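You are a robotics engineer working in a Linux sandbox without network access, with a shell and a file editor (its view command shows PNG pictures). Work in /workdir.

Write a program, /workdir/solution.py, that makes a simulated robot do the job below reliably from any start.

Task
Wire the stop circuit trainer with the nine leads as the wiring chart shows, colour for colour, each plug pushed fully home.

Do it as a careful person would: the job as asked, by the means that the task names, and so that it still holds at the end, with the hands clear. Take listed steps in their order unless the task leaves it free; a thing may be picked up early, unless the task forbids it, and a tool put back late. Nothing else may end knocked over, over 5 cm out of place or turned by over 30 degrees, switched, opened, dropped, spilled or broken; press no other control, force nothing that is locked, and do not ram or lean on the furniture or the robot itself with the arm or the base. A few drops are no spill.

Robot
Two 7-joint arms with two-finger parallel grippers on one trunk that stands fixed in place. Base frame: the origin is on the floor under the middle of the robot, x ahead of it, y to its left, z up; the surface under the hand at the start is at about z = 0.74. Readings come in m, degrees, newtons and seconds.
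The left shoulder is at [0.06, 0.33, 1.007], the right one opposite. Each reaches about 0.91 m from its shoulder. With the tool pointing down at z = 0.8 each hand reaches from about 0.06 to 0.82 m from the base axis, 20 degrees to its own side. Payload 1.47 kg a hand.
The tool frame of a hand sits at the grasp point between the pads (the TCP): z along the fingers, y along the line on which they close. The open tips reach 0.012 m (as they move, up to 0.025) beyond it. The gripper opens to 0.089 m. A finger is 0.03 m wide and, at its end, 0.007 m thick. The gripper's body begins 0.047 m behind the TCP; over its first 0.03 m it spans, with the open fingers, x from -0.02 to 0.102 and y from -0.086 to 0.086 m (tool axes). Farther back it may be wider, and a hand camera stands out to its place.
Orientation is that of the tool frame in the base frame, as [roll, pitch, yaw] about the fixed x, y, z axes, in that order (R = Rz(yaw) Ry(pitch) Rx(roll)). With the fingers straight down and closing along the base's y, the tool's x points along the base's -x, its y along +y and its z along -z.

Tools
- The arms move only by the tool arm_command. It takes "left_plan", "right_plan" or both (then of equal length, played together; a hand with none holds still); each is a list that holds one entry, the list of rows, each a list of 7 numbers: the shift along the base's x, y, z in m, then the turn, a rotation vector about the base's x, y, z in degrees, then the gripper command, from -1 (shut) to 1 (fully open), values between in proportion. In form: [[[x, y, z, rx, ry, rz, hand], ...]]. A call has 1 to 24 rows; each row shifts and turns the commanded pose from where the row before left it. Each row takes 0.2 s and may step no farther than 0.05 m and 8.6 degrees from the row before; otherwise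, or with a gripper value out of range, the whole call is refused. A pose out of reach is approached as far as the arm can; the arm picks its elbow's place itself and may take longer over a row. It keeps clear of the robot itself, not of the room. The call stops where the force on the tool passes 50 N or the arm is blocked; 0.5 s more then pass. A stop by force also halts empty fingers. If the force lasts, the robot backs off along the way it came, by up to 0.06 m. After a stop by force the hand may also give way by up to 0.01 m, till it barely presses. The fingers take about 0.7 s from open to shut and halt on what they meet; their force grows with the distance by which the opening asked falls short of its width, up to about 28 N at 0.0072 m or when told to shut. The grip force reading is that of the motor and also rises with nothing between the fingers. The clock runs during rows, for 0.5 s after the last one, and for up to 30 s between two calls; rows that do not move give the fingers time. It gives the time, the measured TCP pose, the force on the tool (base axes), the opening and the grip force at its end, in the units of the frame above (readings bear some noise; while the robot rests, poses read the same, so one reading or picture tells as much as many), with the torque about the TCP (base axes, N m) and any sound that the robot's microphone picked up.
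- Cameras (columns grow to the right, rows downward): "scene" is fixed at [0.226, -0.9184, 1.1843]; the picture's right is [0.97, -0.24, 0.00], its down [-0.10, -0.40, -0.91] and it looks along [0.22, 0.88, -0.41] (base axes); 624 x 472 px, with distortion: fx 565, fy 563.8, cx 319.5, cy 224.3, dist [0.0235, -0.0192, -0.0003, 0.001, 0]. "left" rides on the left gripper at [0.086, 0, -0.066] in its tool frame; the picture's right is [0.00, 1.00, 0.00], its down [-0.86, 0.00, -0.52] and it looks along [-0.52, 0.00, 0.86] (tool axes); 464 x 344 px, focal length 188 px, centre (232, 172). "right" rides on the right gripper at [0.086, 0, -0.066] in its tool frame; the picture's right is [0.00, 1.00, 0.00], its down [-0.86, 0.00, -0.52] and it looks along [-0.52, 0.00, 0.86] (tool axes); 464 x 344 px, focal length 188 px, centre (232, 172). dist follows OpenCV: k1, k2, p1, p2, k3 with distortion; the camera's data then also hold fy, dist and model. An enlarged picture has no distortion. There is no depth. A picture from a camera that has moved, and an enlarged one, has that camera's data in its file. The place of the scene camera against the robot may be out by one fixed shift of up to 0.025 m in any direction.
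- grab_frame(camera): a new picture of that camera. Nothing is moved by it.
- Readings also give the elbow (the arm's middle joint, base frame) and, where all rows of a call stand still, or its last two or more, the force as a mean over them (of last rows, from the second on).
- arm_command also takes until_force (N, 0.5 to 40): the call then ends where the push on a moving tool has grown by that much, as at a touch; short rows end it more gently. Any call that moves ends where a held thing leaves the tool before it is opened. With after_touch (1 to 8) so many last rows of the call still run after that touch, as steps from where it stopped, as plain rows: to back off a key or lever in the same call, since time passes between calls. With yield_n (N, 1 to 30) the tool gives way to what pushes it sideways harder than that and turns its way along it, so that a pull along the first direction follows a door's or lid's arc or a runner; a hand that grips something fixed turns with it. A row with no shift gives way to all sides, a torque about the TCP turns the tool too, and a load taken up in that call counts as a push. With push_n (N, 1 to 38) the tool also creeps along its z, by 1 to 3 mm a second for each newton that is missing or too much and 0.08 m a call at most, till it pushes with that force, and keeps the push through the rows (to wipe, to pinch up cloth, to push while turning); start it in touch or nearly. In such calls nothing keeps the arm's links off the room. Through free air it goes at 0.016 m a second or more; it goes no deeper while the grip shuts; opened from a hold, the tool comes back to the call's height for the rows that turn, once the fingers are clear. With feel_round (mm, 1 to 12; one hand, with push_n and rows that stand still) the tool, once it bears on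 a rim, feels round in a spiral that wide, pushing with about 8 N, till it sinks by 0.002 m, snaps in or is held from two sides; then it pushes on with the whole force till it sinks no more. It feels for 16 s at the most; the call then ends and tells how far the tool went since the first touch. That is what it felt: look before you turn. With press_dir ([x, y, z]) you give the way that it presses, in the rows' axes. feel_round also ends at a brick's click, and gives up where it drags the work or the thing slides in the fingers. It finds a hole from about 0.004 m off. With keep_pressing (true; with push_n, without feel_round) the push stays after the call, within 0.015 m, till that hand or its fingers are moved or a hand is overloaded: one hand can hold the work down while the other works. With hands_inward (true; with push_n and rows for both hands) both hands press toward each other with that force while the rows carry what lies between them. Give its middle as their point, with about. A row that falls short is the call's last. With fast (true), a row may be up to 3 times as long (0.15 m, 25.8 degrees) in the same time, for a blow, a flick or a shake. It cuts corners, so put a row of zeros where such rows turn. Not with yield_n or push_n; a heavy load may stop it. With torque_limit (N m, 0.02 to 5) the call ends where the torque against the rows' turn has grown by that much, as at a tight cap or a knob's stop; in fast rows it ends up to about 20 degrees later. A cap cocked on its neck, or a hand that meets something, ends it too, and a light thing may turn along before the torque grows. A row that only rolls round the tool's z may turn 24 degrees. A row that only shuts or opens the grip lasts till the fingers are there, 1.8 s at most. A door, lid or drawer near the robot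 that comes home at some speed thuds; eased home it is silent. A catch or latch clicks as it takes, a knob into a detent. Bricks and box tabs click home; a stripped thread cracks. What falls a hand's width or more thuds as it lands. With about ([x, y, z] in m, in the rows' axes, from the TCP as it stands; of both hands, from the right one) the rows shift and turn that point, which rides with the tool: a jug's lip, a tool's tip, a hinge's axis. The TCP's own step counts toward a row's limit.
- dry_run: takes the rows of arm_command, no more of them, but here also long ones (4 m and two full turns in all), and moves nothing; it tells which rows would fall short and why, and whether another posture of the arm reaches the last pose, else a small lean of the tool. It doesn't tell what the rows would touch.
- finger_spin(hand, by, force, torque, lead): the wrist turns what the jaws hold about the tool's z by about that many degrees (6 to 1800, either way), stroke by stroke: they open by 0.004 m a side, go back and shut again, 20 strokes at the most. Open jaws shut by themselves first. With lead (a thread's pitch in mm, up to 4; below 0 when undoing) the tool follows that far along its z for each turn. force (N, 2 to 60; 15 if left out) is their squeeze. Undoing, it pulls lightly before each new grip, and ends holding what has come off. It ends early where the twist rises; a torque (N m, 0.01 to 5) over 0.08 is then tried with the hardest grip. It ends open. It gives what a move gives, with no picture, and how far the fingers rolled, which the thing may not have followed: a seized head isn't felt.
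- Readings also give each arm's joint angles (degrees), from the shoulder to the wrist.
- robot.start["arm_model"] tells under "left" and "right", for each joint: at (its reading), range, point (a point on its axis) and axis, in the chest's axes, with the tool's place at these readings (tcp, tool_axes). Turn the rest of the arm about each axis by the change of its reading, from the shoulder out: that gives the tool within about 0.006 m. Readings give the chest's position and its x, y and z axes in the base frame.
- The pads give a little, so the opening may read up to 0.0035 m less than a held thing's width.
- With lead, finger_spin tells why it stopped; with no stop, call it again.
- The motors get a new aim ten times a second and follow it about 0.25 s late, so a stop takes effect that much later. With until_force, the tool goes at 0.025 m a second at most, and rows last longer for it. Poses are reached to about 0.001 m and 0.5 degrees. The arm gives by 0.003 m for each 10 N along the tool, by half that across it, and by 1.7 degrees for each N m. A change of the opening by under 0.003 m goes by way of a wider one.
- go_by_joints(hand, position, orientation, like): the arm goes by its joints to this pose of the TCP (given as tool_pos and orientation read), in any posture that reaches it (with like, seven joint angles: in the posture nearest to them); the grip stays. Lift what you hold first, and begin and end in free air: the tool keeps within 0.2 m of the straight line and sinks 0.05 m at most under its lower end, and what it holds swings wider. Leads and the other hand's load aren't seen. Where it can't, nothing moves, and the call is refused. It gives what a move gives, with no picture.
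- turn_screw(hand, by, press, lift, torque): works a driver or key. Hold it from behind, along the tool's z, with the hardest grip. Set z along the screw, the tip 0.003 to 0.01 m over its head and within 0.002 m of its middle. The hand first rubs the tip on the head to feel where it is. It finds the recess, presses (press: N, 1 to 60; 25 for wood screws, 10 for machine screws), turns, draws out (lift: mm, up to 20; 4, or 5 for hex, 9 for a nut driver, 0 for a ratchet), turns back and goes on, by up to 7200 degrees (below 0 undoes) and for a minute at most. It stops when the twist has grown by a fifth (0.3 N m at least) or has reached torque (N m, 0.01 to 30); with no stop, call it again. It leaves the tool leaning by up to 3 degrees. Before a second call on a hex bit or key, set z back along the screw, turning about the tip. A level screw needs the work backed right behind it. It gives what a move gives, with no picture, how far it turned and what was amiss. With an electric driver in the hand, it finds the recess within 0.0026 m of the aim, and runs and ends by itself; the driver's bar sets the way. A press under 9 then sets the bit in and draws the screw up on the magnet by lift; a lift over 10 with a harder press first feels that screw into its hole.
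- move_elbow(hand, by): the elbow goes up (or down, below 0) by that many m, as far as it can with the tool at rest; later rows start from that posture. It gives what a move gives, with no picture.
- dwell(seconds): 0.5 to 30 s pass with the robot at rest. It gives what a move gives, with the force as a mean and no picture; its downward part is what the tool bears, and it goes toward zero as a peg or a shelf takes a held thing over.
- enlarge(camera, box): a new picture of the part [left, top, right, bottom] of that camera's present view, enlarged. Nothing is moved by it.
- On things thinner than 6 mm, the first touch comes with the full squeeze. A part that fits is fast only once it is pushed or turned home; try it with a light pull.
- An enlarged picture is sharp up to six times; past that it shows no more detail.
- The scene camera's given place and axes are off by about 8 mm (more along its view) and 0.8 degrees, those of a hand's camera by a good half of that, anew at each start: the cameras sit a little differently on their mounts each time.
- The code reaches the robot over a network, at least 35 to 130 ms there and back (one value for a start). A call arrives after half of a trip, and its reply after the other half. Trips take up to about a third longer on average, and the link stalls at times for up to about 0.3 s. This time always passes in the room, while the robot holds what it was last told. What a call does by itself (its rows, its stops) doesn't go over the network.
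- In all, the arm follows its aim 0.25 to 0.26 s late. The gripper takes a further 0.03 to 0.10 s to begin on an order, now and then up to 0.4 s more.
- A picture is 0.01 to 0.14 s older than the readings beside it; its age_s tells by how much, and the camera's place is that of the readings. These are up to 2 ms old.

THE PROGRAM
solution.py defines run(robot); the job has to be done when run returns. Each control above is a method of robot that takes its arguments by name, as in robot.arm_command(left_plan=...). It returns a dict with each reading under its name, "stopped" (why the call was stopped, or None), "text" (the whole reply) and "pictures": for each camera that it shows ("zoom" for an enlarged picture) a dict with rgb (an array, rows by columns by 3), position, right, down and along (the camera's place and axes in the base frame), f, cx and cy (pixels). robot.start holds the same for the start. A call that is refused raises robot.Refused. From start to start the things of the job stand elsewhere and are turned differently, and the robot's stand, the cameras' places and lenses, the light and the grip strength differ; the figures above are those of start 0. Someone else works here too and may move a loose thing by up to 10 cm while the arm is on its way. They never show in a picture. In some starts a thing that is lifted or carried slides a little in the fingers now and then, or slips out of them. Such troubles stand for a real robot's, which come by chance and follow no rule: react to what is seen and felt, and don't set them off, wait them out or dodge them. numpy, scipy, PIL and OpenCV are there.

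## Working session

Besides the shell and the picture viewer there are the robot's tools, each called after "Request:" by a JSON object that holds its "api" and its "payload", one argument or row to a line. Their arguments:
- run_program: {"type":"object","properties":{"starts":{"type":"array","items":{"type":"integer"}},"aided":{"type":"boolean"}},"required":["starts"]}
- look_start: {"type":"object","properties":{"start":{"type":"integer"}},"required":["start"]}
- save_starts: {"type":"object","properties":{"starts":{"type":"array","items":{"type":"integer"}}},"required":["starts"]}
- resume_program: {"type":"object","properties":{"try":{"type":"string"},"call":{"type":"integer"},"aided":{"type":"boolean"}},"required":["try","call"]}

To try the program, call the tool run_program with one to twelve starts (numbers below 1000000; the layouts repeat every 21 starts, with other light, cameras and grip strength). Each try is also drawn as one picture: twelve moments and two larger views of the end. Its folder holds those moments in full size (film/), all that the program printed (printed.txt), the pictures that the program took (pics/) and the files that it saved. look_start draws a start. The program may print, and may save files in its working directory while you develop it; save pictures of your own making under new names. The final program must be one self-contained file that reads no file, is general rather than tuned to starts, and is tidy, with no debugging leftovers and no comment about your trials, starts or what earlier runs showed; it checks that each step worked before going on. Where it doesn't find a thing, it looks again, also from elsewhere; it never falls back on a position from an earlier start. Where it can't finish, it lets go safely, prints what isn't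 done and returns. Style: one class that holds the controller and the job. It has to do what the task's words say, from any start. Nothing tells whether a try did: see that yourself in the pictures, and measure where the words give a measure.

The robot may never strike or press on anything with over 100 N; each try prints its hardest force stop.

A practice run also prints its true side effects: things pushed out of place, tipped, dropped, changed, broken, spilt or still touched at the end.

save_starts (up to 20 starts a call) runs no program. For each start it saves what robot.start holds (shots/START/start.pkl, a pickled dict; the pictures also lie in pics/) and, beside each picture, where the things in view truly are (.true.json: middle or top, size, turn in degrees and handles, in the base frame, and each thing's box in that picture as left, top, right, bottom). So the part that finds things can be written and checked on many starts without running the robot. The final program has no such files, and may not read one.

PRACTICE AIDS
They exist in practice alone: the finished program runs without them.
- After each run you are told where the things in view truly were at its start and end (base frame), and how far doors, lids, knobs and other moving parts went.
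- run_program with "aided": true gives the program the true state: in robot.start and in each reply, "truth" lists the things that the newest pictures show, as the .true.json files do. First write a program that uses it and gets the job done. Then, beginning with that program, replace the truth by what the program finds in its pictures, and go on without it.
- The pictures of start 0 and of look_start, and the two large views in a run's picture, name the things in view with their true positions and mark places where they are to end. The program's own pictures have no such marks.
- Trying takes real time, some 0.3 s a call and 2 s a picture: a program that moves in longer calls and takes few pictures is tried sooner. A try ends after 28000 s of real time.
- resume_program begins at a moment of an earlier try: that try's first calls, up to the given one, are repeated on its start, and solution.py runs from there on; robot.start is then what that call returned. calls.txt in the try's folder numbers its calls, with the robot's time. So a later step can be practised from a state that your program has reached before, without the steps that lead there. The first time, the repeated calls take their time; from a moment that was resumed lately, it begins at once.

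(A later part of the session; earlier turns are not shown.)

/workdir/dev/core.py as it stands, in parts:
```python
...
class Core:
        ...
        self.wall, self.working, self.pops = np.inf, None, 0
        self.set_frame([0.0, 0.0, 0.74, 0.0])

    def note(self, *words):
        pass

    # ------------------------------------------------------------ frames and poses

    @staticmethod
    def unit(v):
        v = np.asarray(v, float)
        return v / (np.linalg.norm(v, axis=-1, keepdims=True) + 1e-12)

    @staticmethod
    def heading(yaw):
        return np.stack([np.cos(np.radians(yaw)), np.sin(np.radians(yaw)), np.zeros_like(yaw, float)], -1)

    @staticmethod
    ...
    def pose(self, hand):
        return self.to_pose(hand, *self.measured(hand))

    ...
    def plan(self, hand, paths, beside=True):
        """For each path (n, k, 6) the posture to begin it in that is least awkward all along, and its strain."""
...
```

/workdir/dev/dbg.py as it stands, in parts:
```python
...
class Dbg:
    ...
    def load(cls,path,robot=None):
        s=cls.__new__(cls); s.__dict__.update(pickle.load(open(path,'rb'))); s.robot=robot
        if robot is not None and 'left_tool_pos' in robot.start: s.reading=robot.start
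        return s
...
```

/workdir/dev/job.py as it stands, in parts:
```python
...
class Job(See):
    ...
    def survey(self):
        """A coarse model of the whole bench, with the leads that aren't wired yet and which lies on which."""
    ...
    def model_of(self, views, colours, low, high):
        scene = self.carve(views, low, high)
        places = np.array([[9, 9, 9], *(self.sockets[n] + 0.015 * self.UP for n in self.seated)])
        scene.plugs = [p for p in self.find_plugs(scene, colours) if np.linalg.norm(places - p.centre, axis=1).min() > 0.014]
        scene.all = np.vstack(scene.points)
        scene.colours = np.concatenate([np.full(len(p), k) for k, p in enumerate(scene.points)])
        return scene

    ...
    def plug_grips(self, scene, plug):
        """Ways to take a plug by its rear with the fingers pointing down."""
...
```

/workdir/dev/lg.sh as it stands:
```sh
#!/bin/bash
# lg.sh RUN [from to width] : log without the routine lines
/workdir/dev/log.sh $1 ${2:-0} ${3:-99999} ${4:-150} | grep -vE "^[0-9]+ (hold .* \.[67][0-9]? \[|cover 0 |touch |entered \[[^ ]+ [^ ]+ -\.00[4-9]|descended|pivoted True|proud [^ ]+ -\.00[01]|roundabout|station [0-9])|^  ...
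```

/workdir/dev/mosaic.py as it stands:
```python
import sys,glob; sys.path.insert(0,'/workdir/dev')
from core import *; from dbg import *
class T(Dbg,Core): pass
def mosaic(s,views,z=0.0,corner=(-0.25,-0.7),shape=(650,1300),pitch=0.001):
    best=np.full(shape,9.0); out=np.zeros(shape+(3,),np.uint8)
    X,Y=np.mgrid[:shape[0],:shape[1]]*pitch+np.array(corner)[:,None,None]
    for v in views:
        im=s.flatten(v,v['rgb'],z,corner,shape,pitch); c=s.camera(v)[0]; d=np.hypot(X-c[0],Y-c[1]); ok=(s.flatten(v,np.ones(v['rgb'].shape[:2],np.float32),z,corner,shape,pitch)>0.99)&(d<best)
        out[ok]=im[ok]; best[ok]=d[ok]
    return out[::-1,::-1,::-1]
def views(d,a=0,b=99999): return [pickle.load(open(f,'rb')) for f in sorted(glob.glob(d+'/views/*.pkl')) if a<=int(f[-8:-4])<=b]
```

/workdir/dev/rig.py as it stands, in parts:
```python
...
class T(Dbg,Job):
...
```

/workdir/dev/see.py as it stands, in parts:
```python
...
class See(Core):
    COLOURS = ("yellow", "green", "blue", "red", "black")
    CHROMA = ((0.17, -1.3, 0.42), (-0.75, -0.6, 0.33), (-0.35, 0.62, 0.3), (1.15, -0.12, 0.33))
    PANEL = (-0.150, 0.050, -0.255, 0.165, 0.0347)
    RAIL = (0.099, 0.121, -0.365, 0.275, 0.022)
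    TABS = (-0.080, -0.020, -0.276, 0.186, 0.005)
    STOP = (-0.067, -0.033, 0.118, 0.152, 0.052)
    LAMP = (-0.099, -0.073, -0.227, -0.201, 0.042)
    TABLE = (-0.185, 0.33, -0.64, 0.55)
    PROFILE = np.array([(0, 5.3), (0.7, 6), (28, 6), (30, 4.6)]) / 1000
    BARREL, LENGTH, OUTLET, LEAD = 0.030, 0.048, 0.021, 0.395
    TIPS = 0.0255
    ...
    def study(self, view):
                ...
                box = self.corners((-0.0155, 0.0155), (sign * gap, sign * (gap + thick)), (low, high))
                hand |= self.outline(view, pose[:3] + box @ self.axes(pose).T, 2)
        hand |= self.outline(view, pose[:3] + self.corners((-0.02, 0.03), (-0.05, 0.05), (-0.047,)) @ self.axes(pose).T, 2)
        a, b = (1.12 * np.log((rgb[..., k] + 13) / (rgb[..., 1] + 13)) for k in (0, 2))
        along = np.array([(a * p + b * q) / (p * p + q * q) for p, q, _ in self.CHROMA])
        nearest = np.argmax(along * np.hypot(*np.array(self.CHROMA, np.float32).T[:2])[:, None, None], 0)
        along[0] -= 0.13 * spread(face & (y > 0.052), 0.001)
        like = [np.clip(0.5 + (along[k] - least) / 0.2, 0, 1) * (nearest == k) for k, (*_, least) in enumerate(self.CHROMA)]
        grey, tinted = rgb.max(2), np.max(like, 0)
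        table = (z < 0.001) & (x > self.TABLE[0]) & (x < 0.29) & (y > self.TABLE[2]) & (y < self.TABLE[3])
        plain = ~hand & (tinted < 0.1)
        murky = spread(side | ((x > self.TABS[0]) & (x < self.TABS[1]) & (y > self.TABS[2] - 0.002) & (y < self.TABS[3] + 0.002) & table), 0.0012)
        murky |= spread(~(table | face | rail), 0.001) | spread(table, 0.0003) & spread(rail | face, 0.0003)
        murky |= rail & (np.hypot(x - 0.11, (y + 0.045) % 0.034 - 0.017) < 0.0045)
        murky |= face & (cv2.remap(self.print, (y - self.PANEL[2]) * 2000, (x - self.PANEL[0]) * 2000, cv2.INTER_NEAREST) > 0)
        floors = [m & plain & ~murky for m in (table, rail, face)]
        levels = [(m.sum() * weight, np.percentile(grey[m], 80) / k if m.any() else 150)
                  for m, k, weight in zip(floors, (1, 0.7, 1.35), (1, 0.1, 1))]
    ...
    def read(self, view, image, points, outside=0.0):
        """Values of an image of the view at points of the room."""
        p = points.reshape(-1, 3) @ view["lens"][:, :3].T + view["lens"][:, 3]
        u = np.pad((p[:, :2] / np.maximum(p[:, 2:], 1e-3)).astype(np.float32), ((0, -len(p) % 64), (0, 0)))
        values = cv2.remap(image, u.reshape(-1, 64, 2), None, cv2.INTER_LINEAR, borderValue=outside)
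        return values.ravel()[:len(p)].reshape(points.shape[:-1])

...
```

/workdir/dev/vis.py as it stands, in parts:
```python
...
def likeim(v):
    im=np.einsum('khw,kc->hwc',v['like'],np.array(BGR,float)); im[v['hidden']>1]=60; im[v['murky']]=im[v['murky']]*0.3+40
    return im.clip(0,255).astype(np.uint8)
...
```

```bash
cd /workdir; sed -n 655,690p dev/job.py; cat dev/log.sh dev/t_h.py dev/t_l.py dev/t_g.py dev/t_t.py dev/t_p.py dev/t_f.py dev/vis.py; df -h /workdir | tail -1; du -sh runs
```

```text
            self.seated[socket] = Record(colour=grip.colour, rear=place + (self.BARREL + max(proud, 0)) * self.UP, axis=-self.UP,
                                         outlet=outlet, socket=socket, home=proud < 0.001, checked=False, quality=1, margin=1)
        self.rise(hand, self.HOVER + 0.02 - self.pose(hand)[2], opening=self.SPAN)
        self.peek(hand, place, 0.5)
        return socket in self.seated

    # ------------------------------------------------------------ the job

    def colour_of(self, socket):
        return next(self.COLOURS.index(lead[0]) for lead in self.WIRING if socket in lead[1:])

    def mate_of(self, socket):
        return next(lead[3 - lead.index(socket)] for lead in self.WIRING if socket in lead[1:])

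    def tethers(self):
        """The plugs that are in while their leads' other plugs are not."""
        return [plug for name, plug in self.seated.items() if self.mate_of(name) not in self.seated]

    def next_socket(self, colour):
        """Where the first plug of a loose lead of that colour is to go."""
        return next((a for _, a, b in self.WIRING if self.colour_of(a) == colour and a not in self.seated and b not in self.seated), None)

    def choices(self, scene, colour, plugs, marks, extra, lead=None):
        """The best grip on each of some plugs and the best on a cable, with an extra cost."""
        socket, found = self.next_socket(colour), []
        for plug in plugs:
            stuck = any(p is not plug and p.axis[2] < -0.94 for p in plugs)
            found.append((self.best_grip(self.plug_grips(scene, plug), socket), 12 * stuck + 12 * max(0, 0.75 - plug.quality)))
        stuck = lead and any(p.axis[2] < -0.94 for p in lead.plugs)
        found.append((self.best_grip(self.cable_grips(scene, colour, marks), socket), 7 + 8 * bool(stuck)))
        return [Record(**vars(grip), marks=marks, extra=extra + more, lead=lead) for grip, more in found if grip]

    def attempt(self, grips, scene):
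        """Go through the most promising grips on loose leads till one is borne out by a close look, and use it."""
        grips = sorted(grips, key=lambda g: g.cost + g.extra)[:4]
        self.note("choices", *[self.told(g) for g in grips])
#!/bin/bash
# log.sh RUN_DIR [from to width] : compact log
grep -vE "the force on the tool changed|^\[.*\] (lead|calibrated|trainer|scene|lift |pressed|closed 0.012|pushed)|heard: snap" /workdir/runs/$1/log.txt | awk -v a=${2:-0} -v b=${3:-99999} '{n=substr($0,2,4)+0} /^\[/{on=(n>=a&&n<=b)} on' | sed -E 's/^\[ *([0-9]+) +([0-9]+)\.[0-9] +[0-9]+\]/\1/; s/  +/ /g; s/\[ /[/g; s/namespace//; s/array//g; s/np.float64//g; s/([0-9]\.[0-9]{4})[0-9]+/\1/g; s/([1-9]\.[0-9])[0-9]+/\1/g; s/([ [-])0\./\1./g' | cut -c1-${4:-150}
# offline: begin_lead on a stored survey, up to the motion
from t_l import *
class O(T):
    def note(s,*a):
        if a[0] in('leads','choices'): print(*a)
    def show(s,sc): pass
    def inspect(s,hand,centre,span):
        V,s.V=s.V,[]; return V
    def attempt(s,grips,scene):
        grips=sorted(grips,key=lambda g:g.cost+g.extra); print(' ',*[s.told(g) for g in grips[:3]]); g=grips[0]; s.forget(scene,g.lead)
        spot=s.landing_spot(scene,g.hand,g.socket); held=Record(rear=np.array([0,0,.014]),axis=np.array([0,0,1.]),outlet=np.array([0,1.,0]))
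        t=time.time(); P,c=s.approaches(scene,held,g.socket,spot,None); k=c.argmin(); way=s.heading(P[k][0][3]-90)
        te=Record(rear=s.sockets[g.socket]+[0,0,.03],outlet=way); s.seated[g.socket]=te
        P2,c2=s.approaches(scene,held,s.mate_of(g.socket),te.rear,te); o=np.argsort(c2)[:24]; st=[s.plan(h,P2[o],False)[1] for h in s.HANDS]
        print('  spot',spot[:2],'outlet',s.bearing(way).round(),'c %.1f'%c[k],'gate',P2[o[0]][0].round(2),'c %.1f'%c2[o[0]],[(x[0].round(1),(x<.9).sum()) for x in st],'t%.1f'%(time.time()-t))
for k,s,V in sets(list(map(int,sys.argv[1:]))):
    s.__class__=O; s.V=V; s.start(); s.working='left'; t=time.time(); s.rate_hands(); print(k,''.join(n+' ' for n in s.sockets if s.service['left',n]>.9),'|',''.join(n+' ' for n in s.sockets if s.service['right',n]>.9))
    sc=s.survey(); t1=time.time(); s.begin_lead(sc); print('  t %.0f %.0f'%(t1-t,time.time()-t1))
# crops round black plugs: rgb | black like
from rig import *
import glob,json,t_b
from mosaic import views
from mont import mont
def sets(want=range(99)):
    for k in (0,1,2,4,5,7):
        if k not in want: continue
        d='/workdir/runs/025_start%d'%k; s=T.load(sorted(glob.glob(d+'/step*.pkl'))[0]); s.learn_print(views(d,4,s.ncalls)); yield k,s,[v for v in views(d,s.ncalls+1,s.ncalls+36) if v['hand']!='scene'][:12]
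    for k in (3,6,8,9,11,14,15):
        if k not in want: continue
        s,V=t_b.load(k,'008'); s.__class__=T; s.learn_print(views('/workdir/runs/008_start%d'%k,0,T.load('/workdir/runs/008_start%d/setup.pkl'%k).ncalls)); yield k,s,V
if __name__=='__main__':
  ims=[]
  for k,s,V in sets():
    P=[m for c,m,t in t_b.truth(s,k) if c==4]
    if not P: continue
    p=np.mean(P,0); v=min(V,key=lambda v:np.abs(s.project(v,p)-(232,172)).max()); s.study(v); u=s.project(v,p).astype(int).clip((110,75),(354,269))
    crop=lambda im:im[u[1]-75:u[1]+75,u[0]-110:u[0]+110]
    l=(v['like'][4]*255).astype(np.uint8); l=np.dstack([l,l*~v['murky'],l*~v['murky']]); l[...,1]|=(v['like'][:4].max(0)>0.5)*np.uint8(70)
    ims+=[crop((255*(v['rgb'][...,::-1]/255.)**0.75).astype(np.uint8)),crop(l)]
  mont(ims,'/workdir/pics/a.png',4,1.5)
from vis import *
ims=[]
for a in sys.argv[3:]:
    r,cs=a.split(':')
    for c in map(int,cs.split(',')):
        c=max(k for k in range(c-15,c+1) if os.path.exists('/workdir/runs/%s/views/%04d.pkl'%(r,k)))
        v=pickle.load(open('/workdir/runs/%s/views/%04d.pkl'%(r,c),'rb')); im=v['rgb'][...,::-1].copy()
        if sys.argv[2][-1]=='c': im=im[:,120:344]
        im=np.ascontiguousarray((255*(im/255.)**0.7).astype(np.uint8)); cv2.putText(im,str(c),(4,22),0,0.8,(255,0,255),2); ims.append(im)
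mont(ims,'/workdir/pics/a.png',int(sys.argv[1]),float(sys.argv[2].rstrip('c')))
# t_t.py RUN step_call c1,c2.. : rgb and like images
from rig import *
from vis import likeim,mont
import glob
d='/workdir/runs/'+sys.argv[1]; calls=list(map(int,sys.argv[2].split(',')))
st=[f for f in sorted(glob.glob(d+'/step*.pkl')) if int(f[-8:-4])<calls[0]][-1]; s=T.load(st); ims=[]
print(s.balance)
for c in calls:
    v=s.study(pickle.load(open(d+'/views/%04d.pkl'%c,'rb'))); ims+=[v['rgb'][...,::-1],likeim(v)]
mont(ims,'/workdir/pics/a.png',2,float(sys.argv[3]) if len(sys.argv)>3 else 1.4)
# t_p.py RUN a b cols scale : scene-camera peeks
from vis import *
a=sys.argv; ims=[]
for v in views('/workdir/runs/'+a[1],int(a[2]),int(a[3])):
    if v['hand']=='scene':
        im=v['rgb'][...,::-1].copy(); cv2.putText(im,str(v['call']),(4,22),0,0.8,(255,0,255),2); ims.append(im)
mont(ims,'/workdir/pics/a.png',int(a[4]),float(a[5]))
# t_f.py RUN:call[:n] ... : the scene at that call with its last views
from vis import *
ims=[]
for d in sys.argv[1:]:
    d,c,*n=d.split(':'); d='/workdir/runs/'+d; c=int(c); V=[v for v in views(d,c-30,c) if v['hand']!='scene']
    sc=cv2.imread(d+'/scenes/%04d.png'%c); f=min(464/sc.shape[1],344/sc.shape[0])
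    ims+=[V[-int(k)]['rgb'][...,::-1] for k in (n[0].split(',') if n else (1,3))]+[cv2.resize(sc,None,fx=f,fy=f,interpolation=cv2.INTER_AREA)]
mont(ims,'/workdir/pics/a.png',3,0.95)
import sys,glob,json,time; sys.path.insert(0,'/workdir/dev')
from see import *; from dbg import *; from mont import mont
from mosaic import mosaic, views
BGR=[(0,220,255),(0,200,0),(255,80,0),(0,0,255),(255,0,255)]
def likeim(v):
    im=np.einsum('khw,kc->hwc',v['like'],np.array(BGR,float)); im[v['hidden']>1]=60; im[v['murky']]=im[v['murky']]*0.3+40
    return im.clip(0,255).astype(np.uint8)
def draw(s,v,plugs=(),lines=()):
    im=v['rgb'][...,::-1].copy(); P=lambda p:(s.project(v,p).clip(-9999,9999)*16).astype(np.int32)
    for p in plugs:
        for q in P(s.contour(s.camera(v)[0],p.rear,p.axis)[0]): cv2.circle(im,tuple(q),16,(255,255,255),-1,shift=4)
        cv2.polylines(im,[P(np.array([p.rear+.048*p.axis,p.rear+.021*p.axis,p.rear+.021*p.axis+.015*p.outlet]))],False,(255,255,0),1,shift=4)
    for l in lines: cv2.polylines(im,[P(l)],False,(255,255,255),1,shift=4)
    return im
def top(s,scene,lines=(),px=0.001,lo=(-0.2,-0.62),hi=(0.36,0.52)):
    sh=np.ceil((np.array(hi)-lo)/px).astype(int); im=np.full((*sh,3),40,np.uint8)
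    P=lambda p:np.round((np.array(hi)-np.asarray(p)[...,:2])/px).astype(np.int32)[...,::-1]
    for b in (s.PANEL,s.RAIL): cv2.rectangle(im,tuple(P([b[0],b[2]])),tuple(P([b[1],b[3]])),(80,80,80),-1)
    for q in s.sockets.values(): cv2.circle(im,tuple(P(q)),int(0.008/px),(20,20,20),-1)
    pts=np.vstack([np.c_[p,np.full(len(p),k)] for k,p in enumerate(scene.points)]); pts=pts[np.argsort(pts[:,2])]
    u=P(pts); ok=(u>=0).all(1)&(u[:,0]<sh[1]-4)&(u[:,1]<sh[0]-4); col=np.array(BGR)[pts[:,3].astype(int)]*np.clip(0.45+pts[:,2:3]*9,0,1)
    n=int(round(s.CELL/px))
    for i in range(n):
        for j in range(n): im[u[ok,1]+i,u[ok,0]+j]=col[ok]
    for p in scene.plugs:
        cv2.polylines(im,[P([p.rear+.048*p.axis,p.rear,p.rear+.021*p.axis,p.rear+.021*p.axis+.015*p.outlet])],False,(255,255,255),1); cv2.circle(im,tuple(P(p.rear)),3,(255,255,255))
        cv2.putText(im,'%d'%(p.quality*100),tuple(P(p.centre)+[8,-8]),0,0.35,(255,255,255))
    for l in lines: cv2.polylines(im,[np.ascontiguousarray(P(l))],False,(255,255,255),1)
    return im
/dev/vda        252G  3.9G   78G   5% /
2.5G	runs
```

```bash
cd /workdir; dev/lg.sh 028_start110 225 500 170 | head -70; grep -n "lift " runs/028_start110/log.txt runs/028_start106/log.txt runs/028_start112/log.txt | cut -c1-140
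```

```text
233 approach (([-.09, .17, .29, 47.8, 9. , . ]), (1.0), (1.0))
246 entered [.0003 .0004 -.0018] [.1003 .8 .5 ]
251 entered [.0012 .0023 -.0001] [-.6002 -.4998 .6 ]
267 RESULT plug D True
267 ===== 1 ['D'] stalls 0 pops 0
301 partner [-.0969 .2543 .0063] 1 doubt 2 margin 23 False True
309 refined <green plug H right [-97 255 7] c12.5+0.0>
309 RESEAT D <green plug D left [-120 90 50] c2.7+0.0>
319 cmd left 6 {'until_force': 25} [-.1203 .0898 .1077 -134.8 -.1 . ] w .0122 F [.1 .3 -.1] ['heard: pop']
323 cmd left 10 [-.03 .2471 .4575 -31.6 -.4 .3 ] w .0122 F [1.1 -.6 -.4] ['the left forearm leant on something, up to 67 N', 'stopped in row 8 (left hand): the arm was bl
323 spot [-.03 .25 . ] False .0122
323 put down .0122
324 cmd left 1 [-.0299 .2471 .4574 -31.6 -.4 .3 ] w .0302 F [.7 .1 . ] ['heard: thud']
331 proud D -1
333 RESULT second H False
333 ===== 0 [] stalls 1 pops 0
366 choices <green plug D left [-23 317 6] c5.9+3.9> <green cable117 D right [10 276 3] c6.3+10.9> <green plug D left [-40 221 6] c13.6+3.9> <yellow cable37 B left [10 38
379 refined <green plug D left [-23 317 6] c1.6+0.0>
391 spot [-.07 .29 . ] True .0125
401 approach (([-.09, .19, .29, -276.4, 9. , . ]), (10.0), (3.4))
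429 RESULT plug D True
429 ===== 1 ['D'] stalls 0 pops 0
461 partner [-.1119 .3207 .0058] 1 doubt 7 margin 25 False True
472 refined <green plug H right [-111 321 7] c15.5+0.0>
472 RESEAT D <green plug D left [-120 90 50] c2.6+0.0>
481 cmd left 6 {'until_force': 25} [-.1198 .0899 .1068 -75.0 -.1 . ] w .0124 F [-.4 -.1 -.5] ['heard: pop']
485 cmd left 10 [-.0196 .2488 .4766 -30.2215 -.1 . ] w .0124 F [.2 .3 -.5] ['the left forearm leant on something, up to 14 N', 'stopped in row 6 (left hand): the arm was 
485 spot [-.02 .25 . ] False .0124
485 put down .0124
486 cmd left 1 [-.0193 .2498 .4775 -30.2215 -.1 . ] w .03 F [-.5 .3 .6] ['the left forearm leant on something, up to 13 N', 'heard: thud, thud']
493 proud D -1
495 RESULT second H False
495 ===== 0 [] stalls 1 pops 0
runs/028_start110/log.txt:23:[  92  162.9    45] lift 2.3428937423553684 [ -0.02   0.13   0.5  -44.95   0.     0.  ]
runs/028_start110/log.txt:46:[ 149  268.4    76] lift 0.0 [ 0.15  0.03  0.54 29.51 30.    0.  ]
runs/028_start110/log.txt:67:[ 219  424.8   112] lift 0.0 [ 0.22 -0.02  0.54 21.26 30.    0.  ]
runs/028_start110/log.txt:102:[ 319  606.2   141] lift 0.9932273786476589 [ -0.12   0.09   0.54 -59.27   0.     0.  ]
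runs/028_start110/log.txt:127:[ 387  746.1   172] lift 0.0 [ -0.03   0.3    0.54 -22.71   0.     0.  ]
runs/028_start110/log.txt:162:[ 481  912.8   191] lift 1.0511529177072163 [ -0.12   0.09   0.54 -59.19   0.     0.  ]
runs/028_start110/log.txt:188:[ 549 1036.6   210] lift 0.017143918395019143 [  -0.06    0.26    0.54 -298.11   30.      0.  ]
runs/028_start106/log.txt:23:[  92  168.7    53] lift 0.0 [-0.04 -0.35  0.54 10.51 30.    0.  ]
runs/028_start106/log.txt:90:[ 242  428.7    88] lift 0.0 [ 0.06 -0.41  0.54  1.96 30.    0.  ]
runs/028_start106/log.txt:173:[ 459  803.0   142] lift 0.0 [  0.06   0.06   0.54 -16.4   30.     0.  ]
runs/028_start106/log.txt:201:[ 535  941.5   161] lift 0.9815478462576739 [-0.19  0.    0.5  52.66 55.    0.  ]
runs/028_start106/log.txt:225:[ 599 1052.2   175] lift 0.0 [ 0.03  0.27  0.54  4.36 55.    0.  ]
runs/028_start112/log.txt:22:[  97  169.0    48] lift 0.0 [ 0.01  0.2   0.54 -2.88 30.    0.  ]
runs/028_start112/log.txt:41:[ 162  304.7    78] lift 0.0 [ 0.    0.37  0.54 16.7  30.    0.  ]
runs/028_start112/log.txt:69:[ 243  456.5   105] lift 0.0 [-0.14  0.06  0.54 56.32 55.    0.  ]
runs/028_start112/log.txt:94:[ 307  583.2   132] lift 0.4669444345149582 [  0.08  -0.01   0.54 -22.68  30.     0.  ]
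runs/028_start112/log.txt:161:[ 459  852.8   166] lift 0.0 [  0.05  -0.08   0.54 -30.6   30.     0.  ]
runs/028_start112/log.txt:179:[ 525  982.5   182] lift 0.0 [ 0.06  0.27  0.54  4.77 55.    0.  ]
```

```bash
cd /workdir; dev/lg.sh 028_start106 500 640 170 | head -40; dev/lg.sh 028_start112 215 270 170 | head -20; cat dev/t_u.py
```

```text
527 partner [-.2683 .3037 -.1221] 0 doubt 66 margin 9 [] True
527 RESEAT D <green plug D right [-120 90 50] c0.1+0.0>
535 cmd right 6 {'until_force': 25} [-.121 .09 .108 60.2497 -.1 . ] w .0125 F [.6 -.1 -.7] ['heard: pop']
539 spot [.17 -.01 . ] True .0125
539 no swing 11.3 [.17 -.01 .401 31.5 55.0 .0597] [27. 36. 7. 66. -8. 23. 5.]
539 approach False
539 put down .0125
539 no swing 11.0 [.17 -.01 .401 31.5 55.0 .0597] [27. 36. 7. 66. -8. 23. 5.]
540 cmd right 1 [.1697 -.0101 .401 31.6 55. -.2 ] w .0303 F [-.4 . .2] ['heard: thud']
546 proud D -1
548 RESULT second H False
548 ===== 4 ['K', 'IN'] stalls 1 pops 0
580 choices <blue cable128 M left [29 267 98] c6.2+11.4> <red cable87 J right [104 -135 53] c6.1+36.5>
590 refined <blue cable128 M left [29 266 98] c7.1+0.0>
598 closed .0024
603 lay out True [-.06 -.45 . ] [.04 -.31 . ] .0024
603 no swing 11.2 [.04 -.3101 .267 -43.7 55.0 .0447] [26. 36. 18. 87. -49. 4. 38.]
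609 RESULT cable M False
235 partner [-.1605 .4281 .0012] 0 doubt 68 margin 7 [] True
235 RESEAT D <green plug D right [-120 90 50] c0.1+0.0>
243 cmd right 6 {'until_force': 25} [-.1195 .0915 .1062 45.5 .1 .1 ] w .0123 F [.2 -.3 -.3] ['heard: pop']
247 spot [.16 -.04 . ] True .0123
247 no swing 1.6 [.1601 -.0403 .4013 32.1 55.0 . ] [41. 21. -10. 90. 10. 15. -7.]
247 approach False
247 put down .0123
247 no swing 10.9892 [.1601 -.0403 .4013 32.1 55.0 . ] [41. 21. -10. 90. 10. 15. -7.]
248 cmd right 1 [.1624 -.0405 .4024 32.1 55.1 . ] w .0303 F [-.2 . 1.2] ['heard: thud']
254 proud D -1
256 RESULT second H False
256 ===== 0 [] stalls 1 pops 0
# twist of leads in stored surveys
from rig import *
from mosaic import views
import glob
def twist(s,l):
    a,b=l.plugs; P=np.vstack([a.rear+s.OUTLET*a.axis,l.path,b.rear+s.OUTLET*b.axis]); P=ndimage.gaussian_filter1d(P,1.5,axis=0,mode='nearest')
    t=np.vstack([a.outlet,s.unit(np.diff(P,axis=0))[1:-1],-b.outlet]); n=a.axis
    for u,v in zip(t,t[1:]): n=n-(n@v)*(u+v)/(1+u@v)
    return np.degrees(np.arctan2(np.cross(n,b.axis)@t[-1],n@b.axis))
out=[]
for d in sorted(glob.glob('/workdir/runs/028_*')):
    st=sorted(glob.glob(d+'/step*.pkl')); s=T.load(st[0]); V=[v for v in views(d,s.ncalls+1,s.ncalls+42) if v['hand']!='scene'][:12]
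    s.note=lambda *a:None; s.show=lambda *a:None
    def insp(h,c,sp):
        global V
        W,V=V,[]; return W
    s.inspect=insp; sc=s.survey()
    print(d[-3:],' '.join('%s%.0f'%('ygbrk'[l.colour],twist(s,l)) for l in sc.leads if len(l.plugs)==2 and l.doubt<20))
```

```bash
cd /workdir/dev; cat > t_v.py <<'EOF'
# offline: refine on stored close-up views: t_v.py RUN call colour socket
from rig import *
from mosaic import views
import glob
def state(run,call):
    d='/workdir/runs/'+run; st=[f for f in sorted(glob.glob(d+'/step*.pkl')) if int(f[-8:-4])<call][-1]; s=T.load(st); s.note=lambda *a:None; s.show=lambda *a:None
    return d,s
if __name__=='__main__':
  for run,call,pt in (('028_start110',309,[-.097,.255,.007]),('028_start110',472,[-.111,.321,.007])):
    d,s=state(run,call); V=[v for v in views(d,call-10,call) if v['hand']!='scene'][-4:]; pt=np.array(pt)
    print([(v['call'],v['hand']) for v in V], s.arms['left']['point'][0], {h:round(s.service[h,'H'],2) for h in s.HANDS})
    sc=s.model_of(V,[1],pt-0.084,pt+0.084)
    for p in sc.plugs:
        print(p.centre,p.axis,p.outlet,p.quality,p.margin)
        G=s.plug_grips(sc,p); print([round(g.cost,1) for g in G], G[0].pose)
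        for h in s.HANDS: print(h,s.plan(h,np.array([[np.r_[g.pose[:2], s.HOVER, g.pose[3:]], g.pose] for g in G]),False)[1])
EOF
python t_v.py; rm -f ../pics/a.png; python t_f.py 028_start110:309 028_start110:472
```

```text
[(301, 'left'), (304, 'left'), (306, 'left'), (309, 'left')] [-0.3198  0.4255  0.2668] {'left': np.float64(0.83), 'right': np.float64(0.0)}
[-0.0969  0.2546  0.0068] [-0.6414 -0.7617 -0.0921] [-0.765   0.644   0.0011] 0.9272727272727272 0.6073552
[np.float64(7.9), np.float64(10.2), np.float64(11.2), np.float64(10.5)] [-0.0872  0.266   0.0298 49.9021  0.      0.    ]
left [0.0057 0.0057 0.011  0.0006]
right [0. 0. 0. 0.]
[-0.0919  0.2575  0.0179] [-0.1272 -0.4214  0.8979] [-0.6847 -0.6177 -0.3869] 0.5714285714285714 1.033597Traceback (most recent call last):
  File "/workdir/dev/t_v.py", line 15, in <module>
    G=s.plug_grips(sc,p); print([round(g.cost,1) for g in G], G[0].pose)
                                                              ~^^^
IndexError: list index out of range
```

View /workdir/pics/a.png

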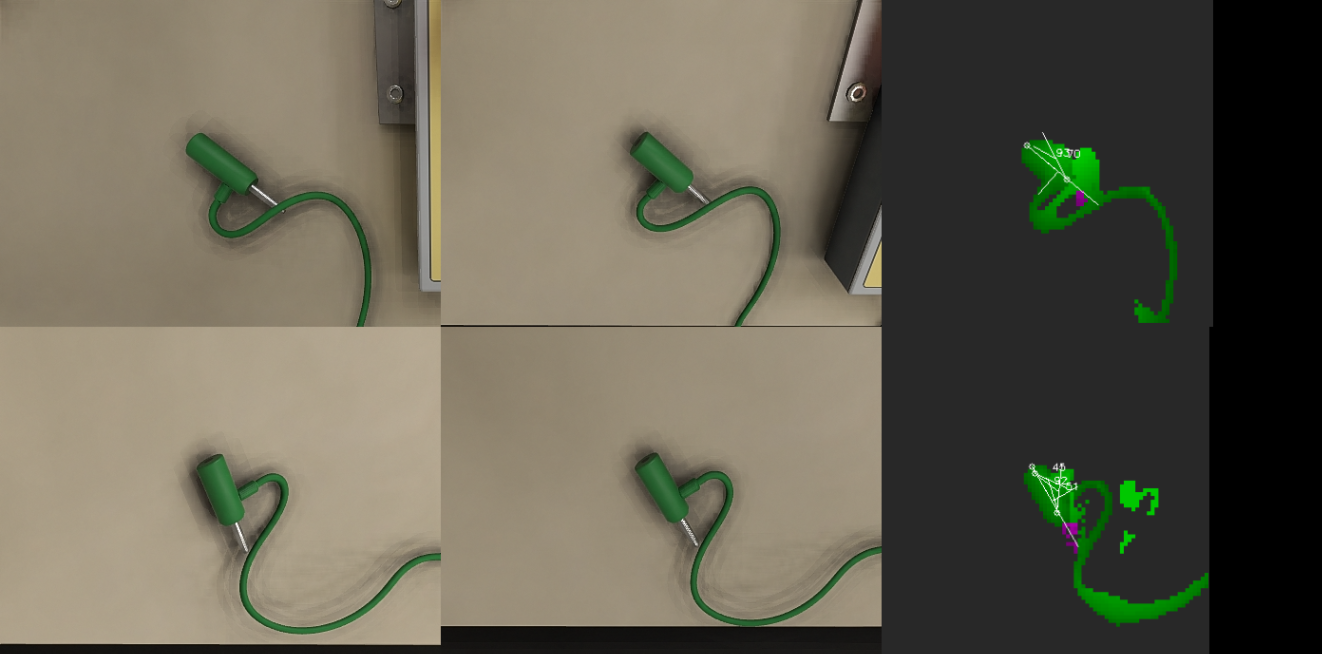

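```bash
cd /workdir/dev; mkdir -p old/v28; cp core.py see.py job.py old/v28/
python - <<'EOF'
import re
s=open('see.py').read()
old=s[s.index("        grey, tinted = rgb.max(2), np.max(like, 0)\n"):s.index("        table = (z < 0.001)")]
new='''        like = np.maximum(like, self.streaks(rgb, 2 * int(0.005 * scale + 1) + 1, spread(face & (y > 0.052), 0.003)))
        grey, tinted = rgb.max(2), np.max(like, 0)
'''
s=s.replace(old,new)
s=s.replace('''    @staticmethod
    def dip(''','''    def streaks(self, rgb, size, yellow_field):
        """How like each colour thin lines are, which blur has mixed with the plain ground round them."""
        ground = cv2.medianBlur(rgb.clip(0, 255).astype(np.uint8), size).astype(np.float32)
        share = cv2.GaussianBlur((rgb - ground) / (ground + 13), (0, 0), 0.6)
        plain = np.abs(np.log((ground[..., ::2] + 13) / (ground[..., 1:2] + 13))).max(2) < 0.33
        hues = self.unit(np.array(self.HUES, np.float32))
        along = np.moveaxis((share[..., ::2] - share[..., 1:2]) @ hues.T, 2, 0)
        along[0] *= ~yellow_field
        like = np.clip(0.5 + (along - np.array([0.2, 0.11, 0.12, 0.16], np.float32)[:, None, None]) / 0.08, 0, 1)
        return like * (along == along.max(0)) * (plain & (share.min(2) < -0.08))

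    @staticmethod
    def dip(''')
s=s.replace('''    PANEL = (''','''    HUES = ((0.2, -1), (-0.75, -0.65), (-0.4, 0.9), (1, -0.05))
    PANEL = (''',1)
open('see.py','w').write(s)
EOF
cat > t_w.py <<'EOF'
# offline: survey at a given call of a run -> leads; t_w.py RUN:call ...
from t_v import *
def survey_at(run,call,draw=False):
    d,s=state(run,call); V=[v for v in views(d,s.ncalls+1,call) if v['hand']!='scene'][:12]
    box=[V]
    def insp(h,c,sp):
        W=box[0]; box[0]=[]; return W
    s.inspect=insp; t=time.time(); sc=s.survey(); del s.inspect
    return s,sc,time.time()-t
if __name__=='__main__':
  for a in sys.argv[1:]:
    run,c=a.split(':'); s,sc,t=survey_at(run,int(c))
    print(a,list(s.seated),' '.join('%s%d/%.0f/%.0f'%('ygbrk'[l.colour],len(l.plugs),l.doubt,l.margin) for l in sc.leads),'t%.0f'%t,[len(p) for p in sc.points])
EOF
for r in 106:527 108:430 108:505 111:417 112:235; do k=${r%:*}; c=${r#*:}; grep -E "^\[ *$c .* leads" ../runs/028_start$k/log.txt | cut -c20-200; done; python t_w.py 028_start106:527 028_start108:430 028_start108:505 028_start111:417 028_start112:235; ls ../runs/028_start108/views | awk '$1>="0395" && $1<="0431"' | tr '\n' ' '
```

```text
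 leads y2/13/28/b3.3 y2/17/23/b2.0 g1/66/9/b0.0 g2/12/28/b3.6 b2/21/21/b1.0 k1/50/25/b0.0
 leads y1/48/27/b0.0 y2/17/30/b1.0 g2/8/29/b1.3 g2/27/14/b2.0 b2/24/1/b0.0 b2/13/1/b1.3 r2/8/29/b2.5 r2/10/27/b1.2
 leads y1/58/17/b0.0 y2/19/29/b1.0 g2/8/42/b1.2 g2/20/25/b1.0 b2/9/6/b1.3 b1/39/4/b1.3 r2/9/28/b1.2 r2/9/29/b2.5
 leads y2/31/5/b0.6 y1/62/5/b2.3 g2/14/12/b0.0 g2/11/12/b0.0 b2/20/27/b0.0 r1/35/21/b0.0 r2/17/27/b0.0 k2/24/21/b2.0
 leads y1/41/10/b2.1 y2/23/10/b0.5 g1/68/7/b0.0 g2/9/29/b2.0 b2/17/24/b2.3 b2/21/26/b1.0 r1/40/14/b1.8 r2/7/28/b1.9 k2/18/26/b1.2
0399.pkl 0401.pkl 0404.pkl 0406.pkl 0408.pkl 0411.pkl 0413.pkl 0415.pkl 0417.pkl 0423.pkl 0425.pkl 0427.pkl 0430.pkl Traceback (most recent call last):
  File "/workdir/dev/t_w.py", line 12, in <module>
    run,c=a.split(':'); s,sc,t=survey_at(run,int(c))
                               ~~~~~~~~~^^^^^^^^^^^^
  File "/workdir/dev/t_w.py", line 8, in survey_at
    s.inspect=insp; t=time.time(); sc=s.survey(); del s.inspect
                                      ~~~~~~~~^^
  File "/workdir/dev/job.py", line 32, in survey
    scene = self.model_of(views, set(colours), -np.ones(3), np.ones(3))
  File "/workdir/dev/job.py", line 46, in model_of
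    scene = self.carve(views, low, high)
  File "/workdir/dev/see.py", line 171, in carve
    for view in map(self.study, views):
                ~~~^^^^^^^^^^^^^^^^^^^
  File "/workdir/dev/see.py", line 100, in study
    like.append(np.clip(3 * dark - 1, 0, 1) * (tinted < 0.1) * (1 - cv2.dilate(tinted, np.ones((3, 3), np.uint8))))
    ^^^^^^^^^^^
AttributeError: 'numpy.ndarray' object has no attribute 'append'
```

```bash
cd /workdir/dev; sed -i 's/like = np.maximum(like, self.streaks(\(.*\)))$/like = list(np.maximum(like, self.streaks(\1)))/' see.py; grep -n "self.streaks" see.py;  python t_w.py 028_start106:527 028_start108:430 028_start108:505 028_start111:417 028_start112:235; ls ../runs/028_start112/views | awk '$1>="0200" && $1<="0236"' | tr '\n' ' '; rm -f ../pics/a.png; python t_t.py 028_start112 206,213 1.3
```

```text
81:        like = list(np.maximum(like, self.streaks(rgb, 2 * int(0.005 * scale + 1) + 1, spread(face & (y > 0.052), 0.003))))
028_start106:527 ['R', 'N', 'K', 'IN', 'D'] y2/10/29 y1/40/29 g2/10/29 g2/27/33 b2/19/24 k1/51/24 t10 [9359, 8901, 10283, 13406, 1973]
028_start108:430 ['P', 'OUT', 'B'] y1/56/19 y2/17/29 g2/9/28 g2/20/23 b1/36/3 b2/10/3 r2/10/30 r2/9/28 t12 [7381, 8220, 9831, 10982, 3503]
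028_start108:505 ['P', 'OUT', 'B'] y1/56/19 y2/24/23 g2/8/28 g2/18/26 b1/36/1 b2/10/1 r2/10/27 r2/9/29 t11 [7271, 7945, 9912, 11016, 3492]
028_start111:417 ['R', 'N', 'K'] y2/34/2 y1/51/2 g2/8/27 g2/16/24 b2/14/28 r2/16/28 r2/21/13 k2/27/20 t11 [9853, 11799, 8187, 7550, 4490]
028_start112:235 ['D'] y1/41/9 y2/16/17 g2/22/29 g2/9/28 b2/17/22 b2/19/22 r2/8/29 r2/11/29 k2/20/25 t11 [8250, 7755, 10350, 13989, 3236]
0202.pkl 0204.pkl 0207.pkl 0210.pkl 0212.pkl 0215.pkl 0217.pkl 0219.pkl 0221.pkl 0228.pkl 0231.pkl 0233.pkl 0235.pkl {'left': array([0.9533, 1.    , 1.0354], dtype=float32), 'right': array([0.9619, 1.    , 1.0334], dtype=float32)}Traceback (most recent call last):
  File "/workdir/dev/t_t.py", line 9, in <module>
    v=s.study(pickle.load(open(d+'/views/%04d.pkl'%c,'rb'))); ims+=[v['rgb'][...,::-1],likeim(v)]
                          ~~~~^^^^^^^^^^^^^^^^^^^^^^^^^^^^
FileNotFoundError: [Errno 2] No such file or directory: '/workdir/runs/028_start112/views/0206.pkl'
```

```bash
cd /workdir/dev; cat > t_x.py <<'EOF'
from t_w import *
from vis import likeim,mont
run,c=sys.argv[1].split(':'); s,sc,t=survey_at(run,int(c)); ks=list(map(int,sys.argv[2].split(',')))
top=vis.top(s,sc,[l.path for l in sc.leads],px=0.0012)
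ims=[]
for k in ks: v=sc.views[k]; ims+=[v['rgb'][...,::-1],likeim(v)]
a=np.vstack([np.hstack(ims[i:i+2]) for i in range(0,len(ims),2)]); f=a.shape[1]/top.shape[1]
cv2.imwrite('/workdir/pics/a.png',np.vstack([cv2.resize(top,(a.shape[1],int(top.shape[0]*f))),a]))
EOF
rm -f ../pics/a.png; python t_x.py 028_start108:430 1,5
```

```text
(no output)
```

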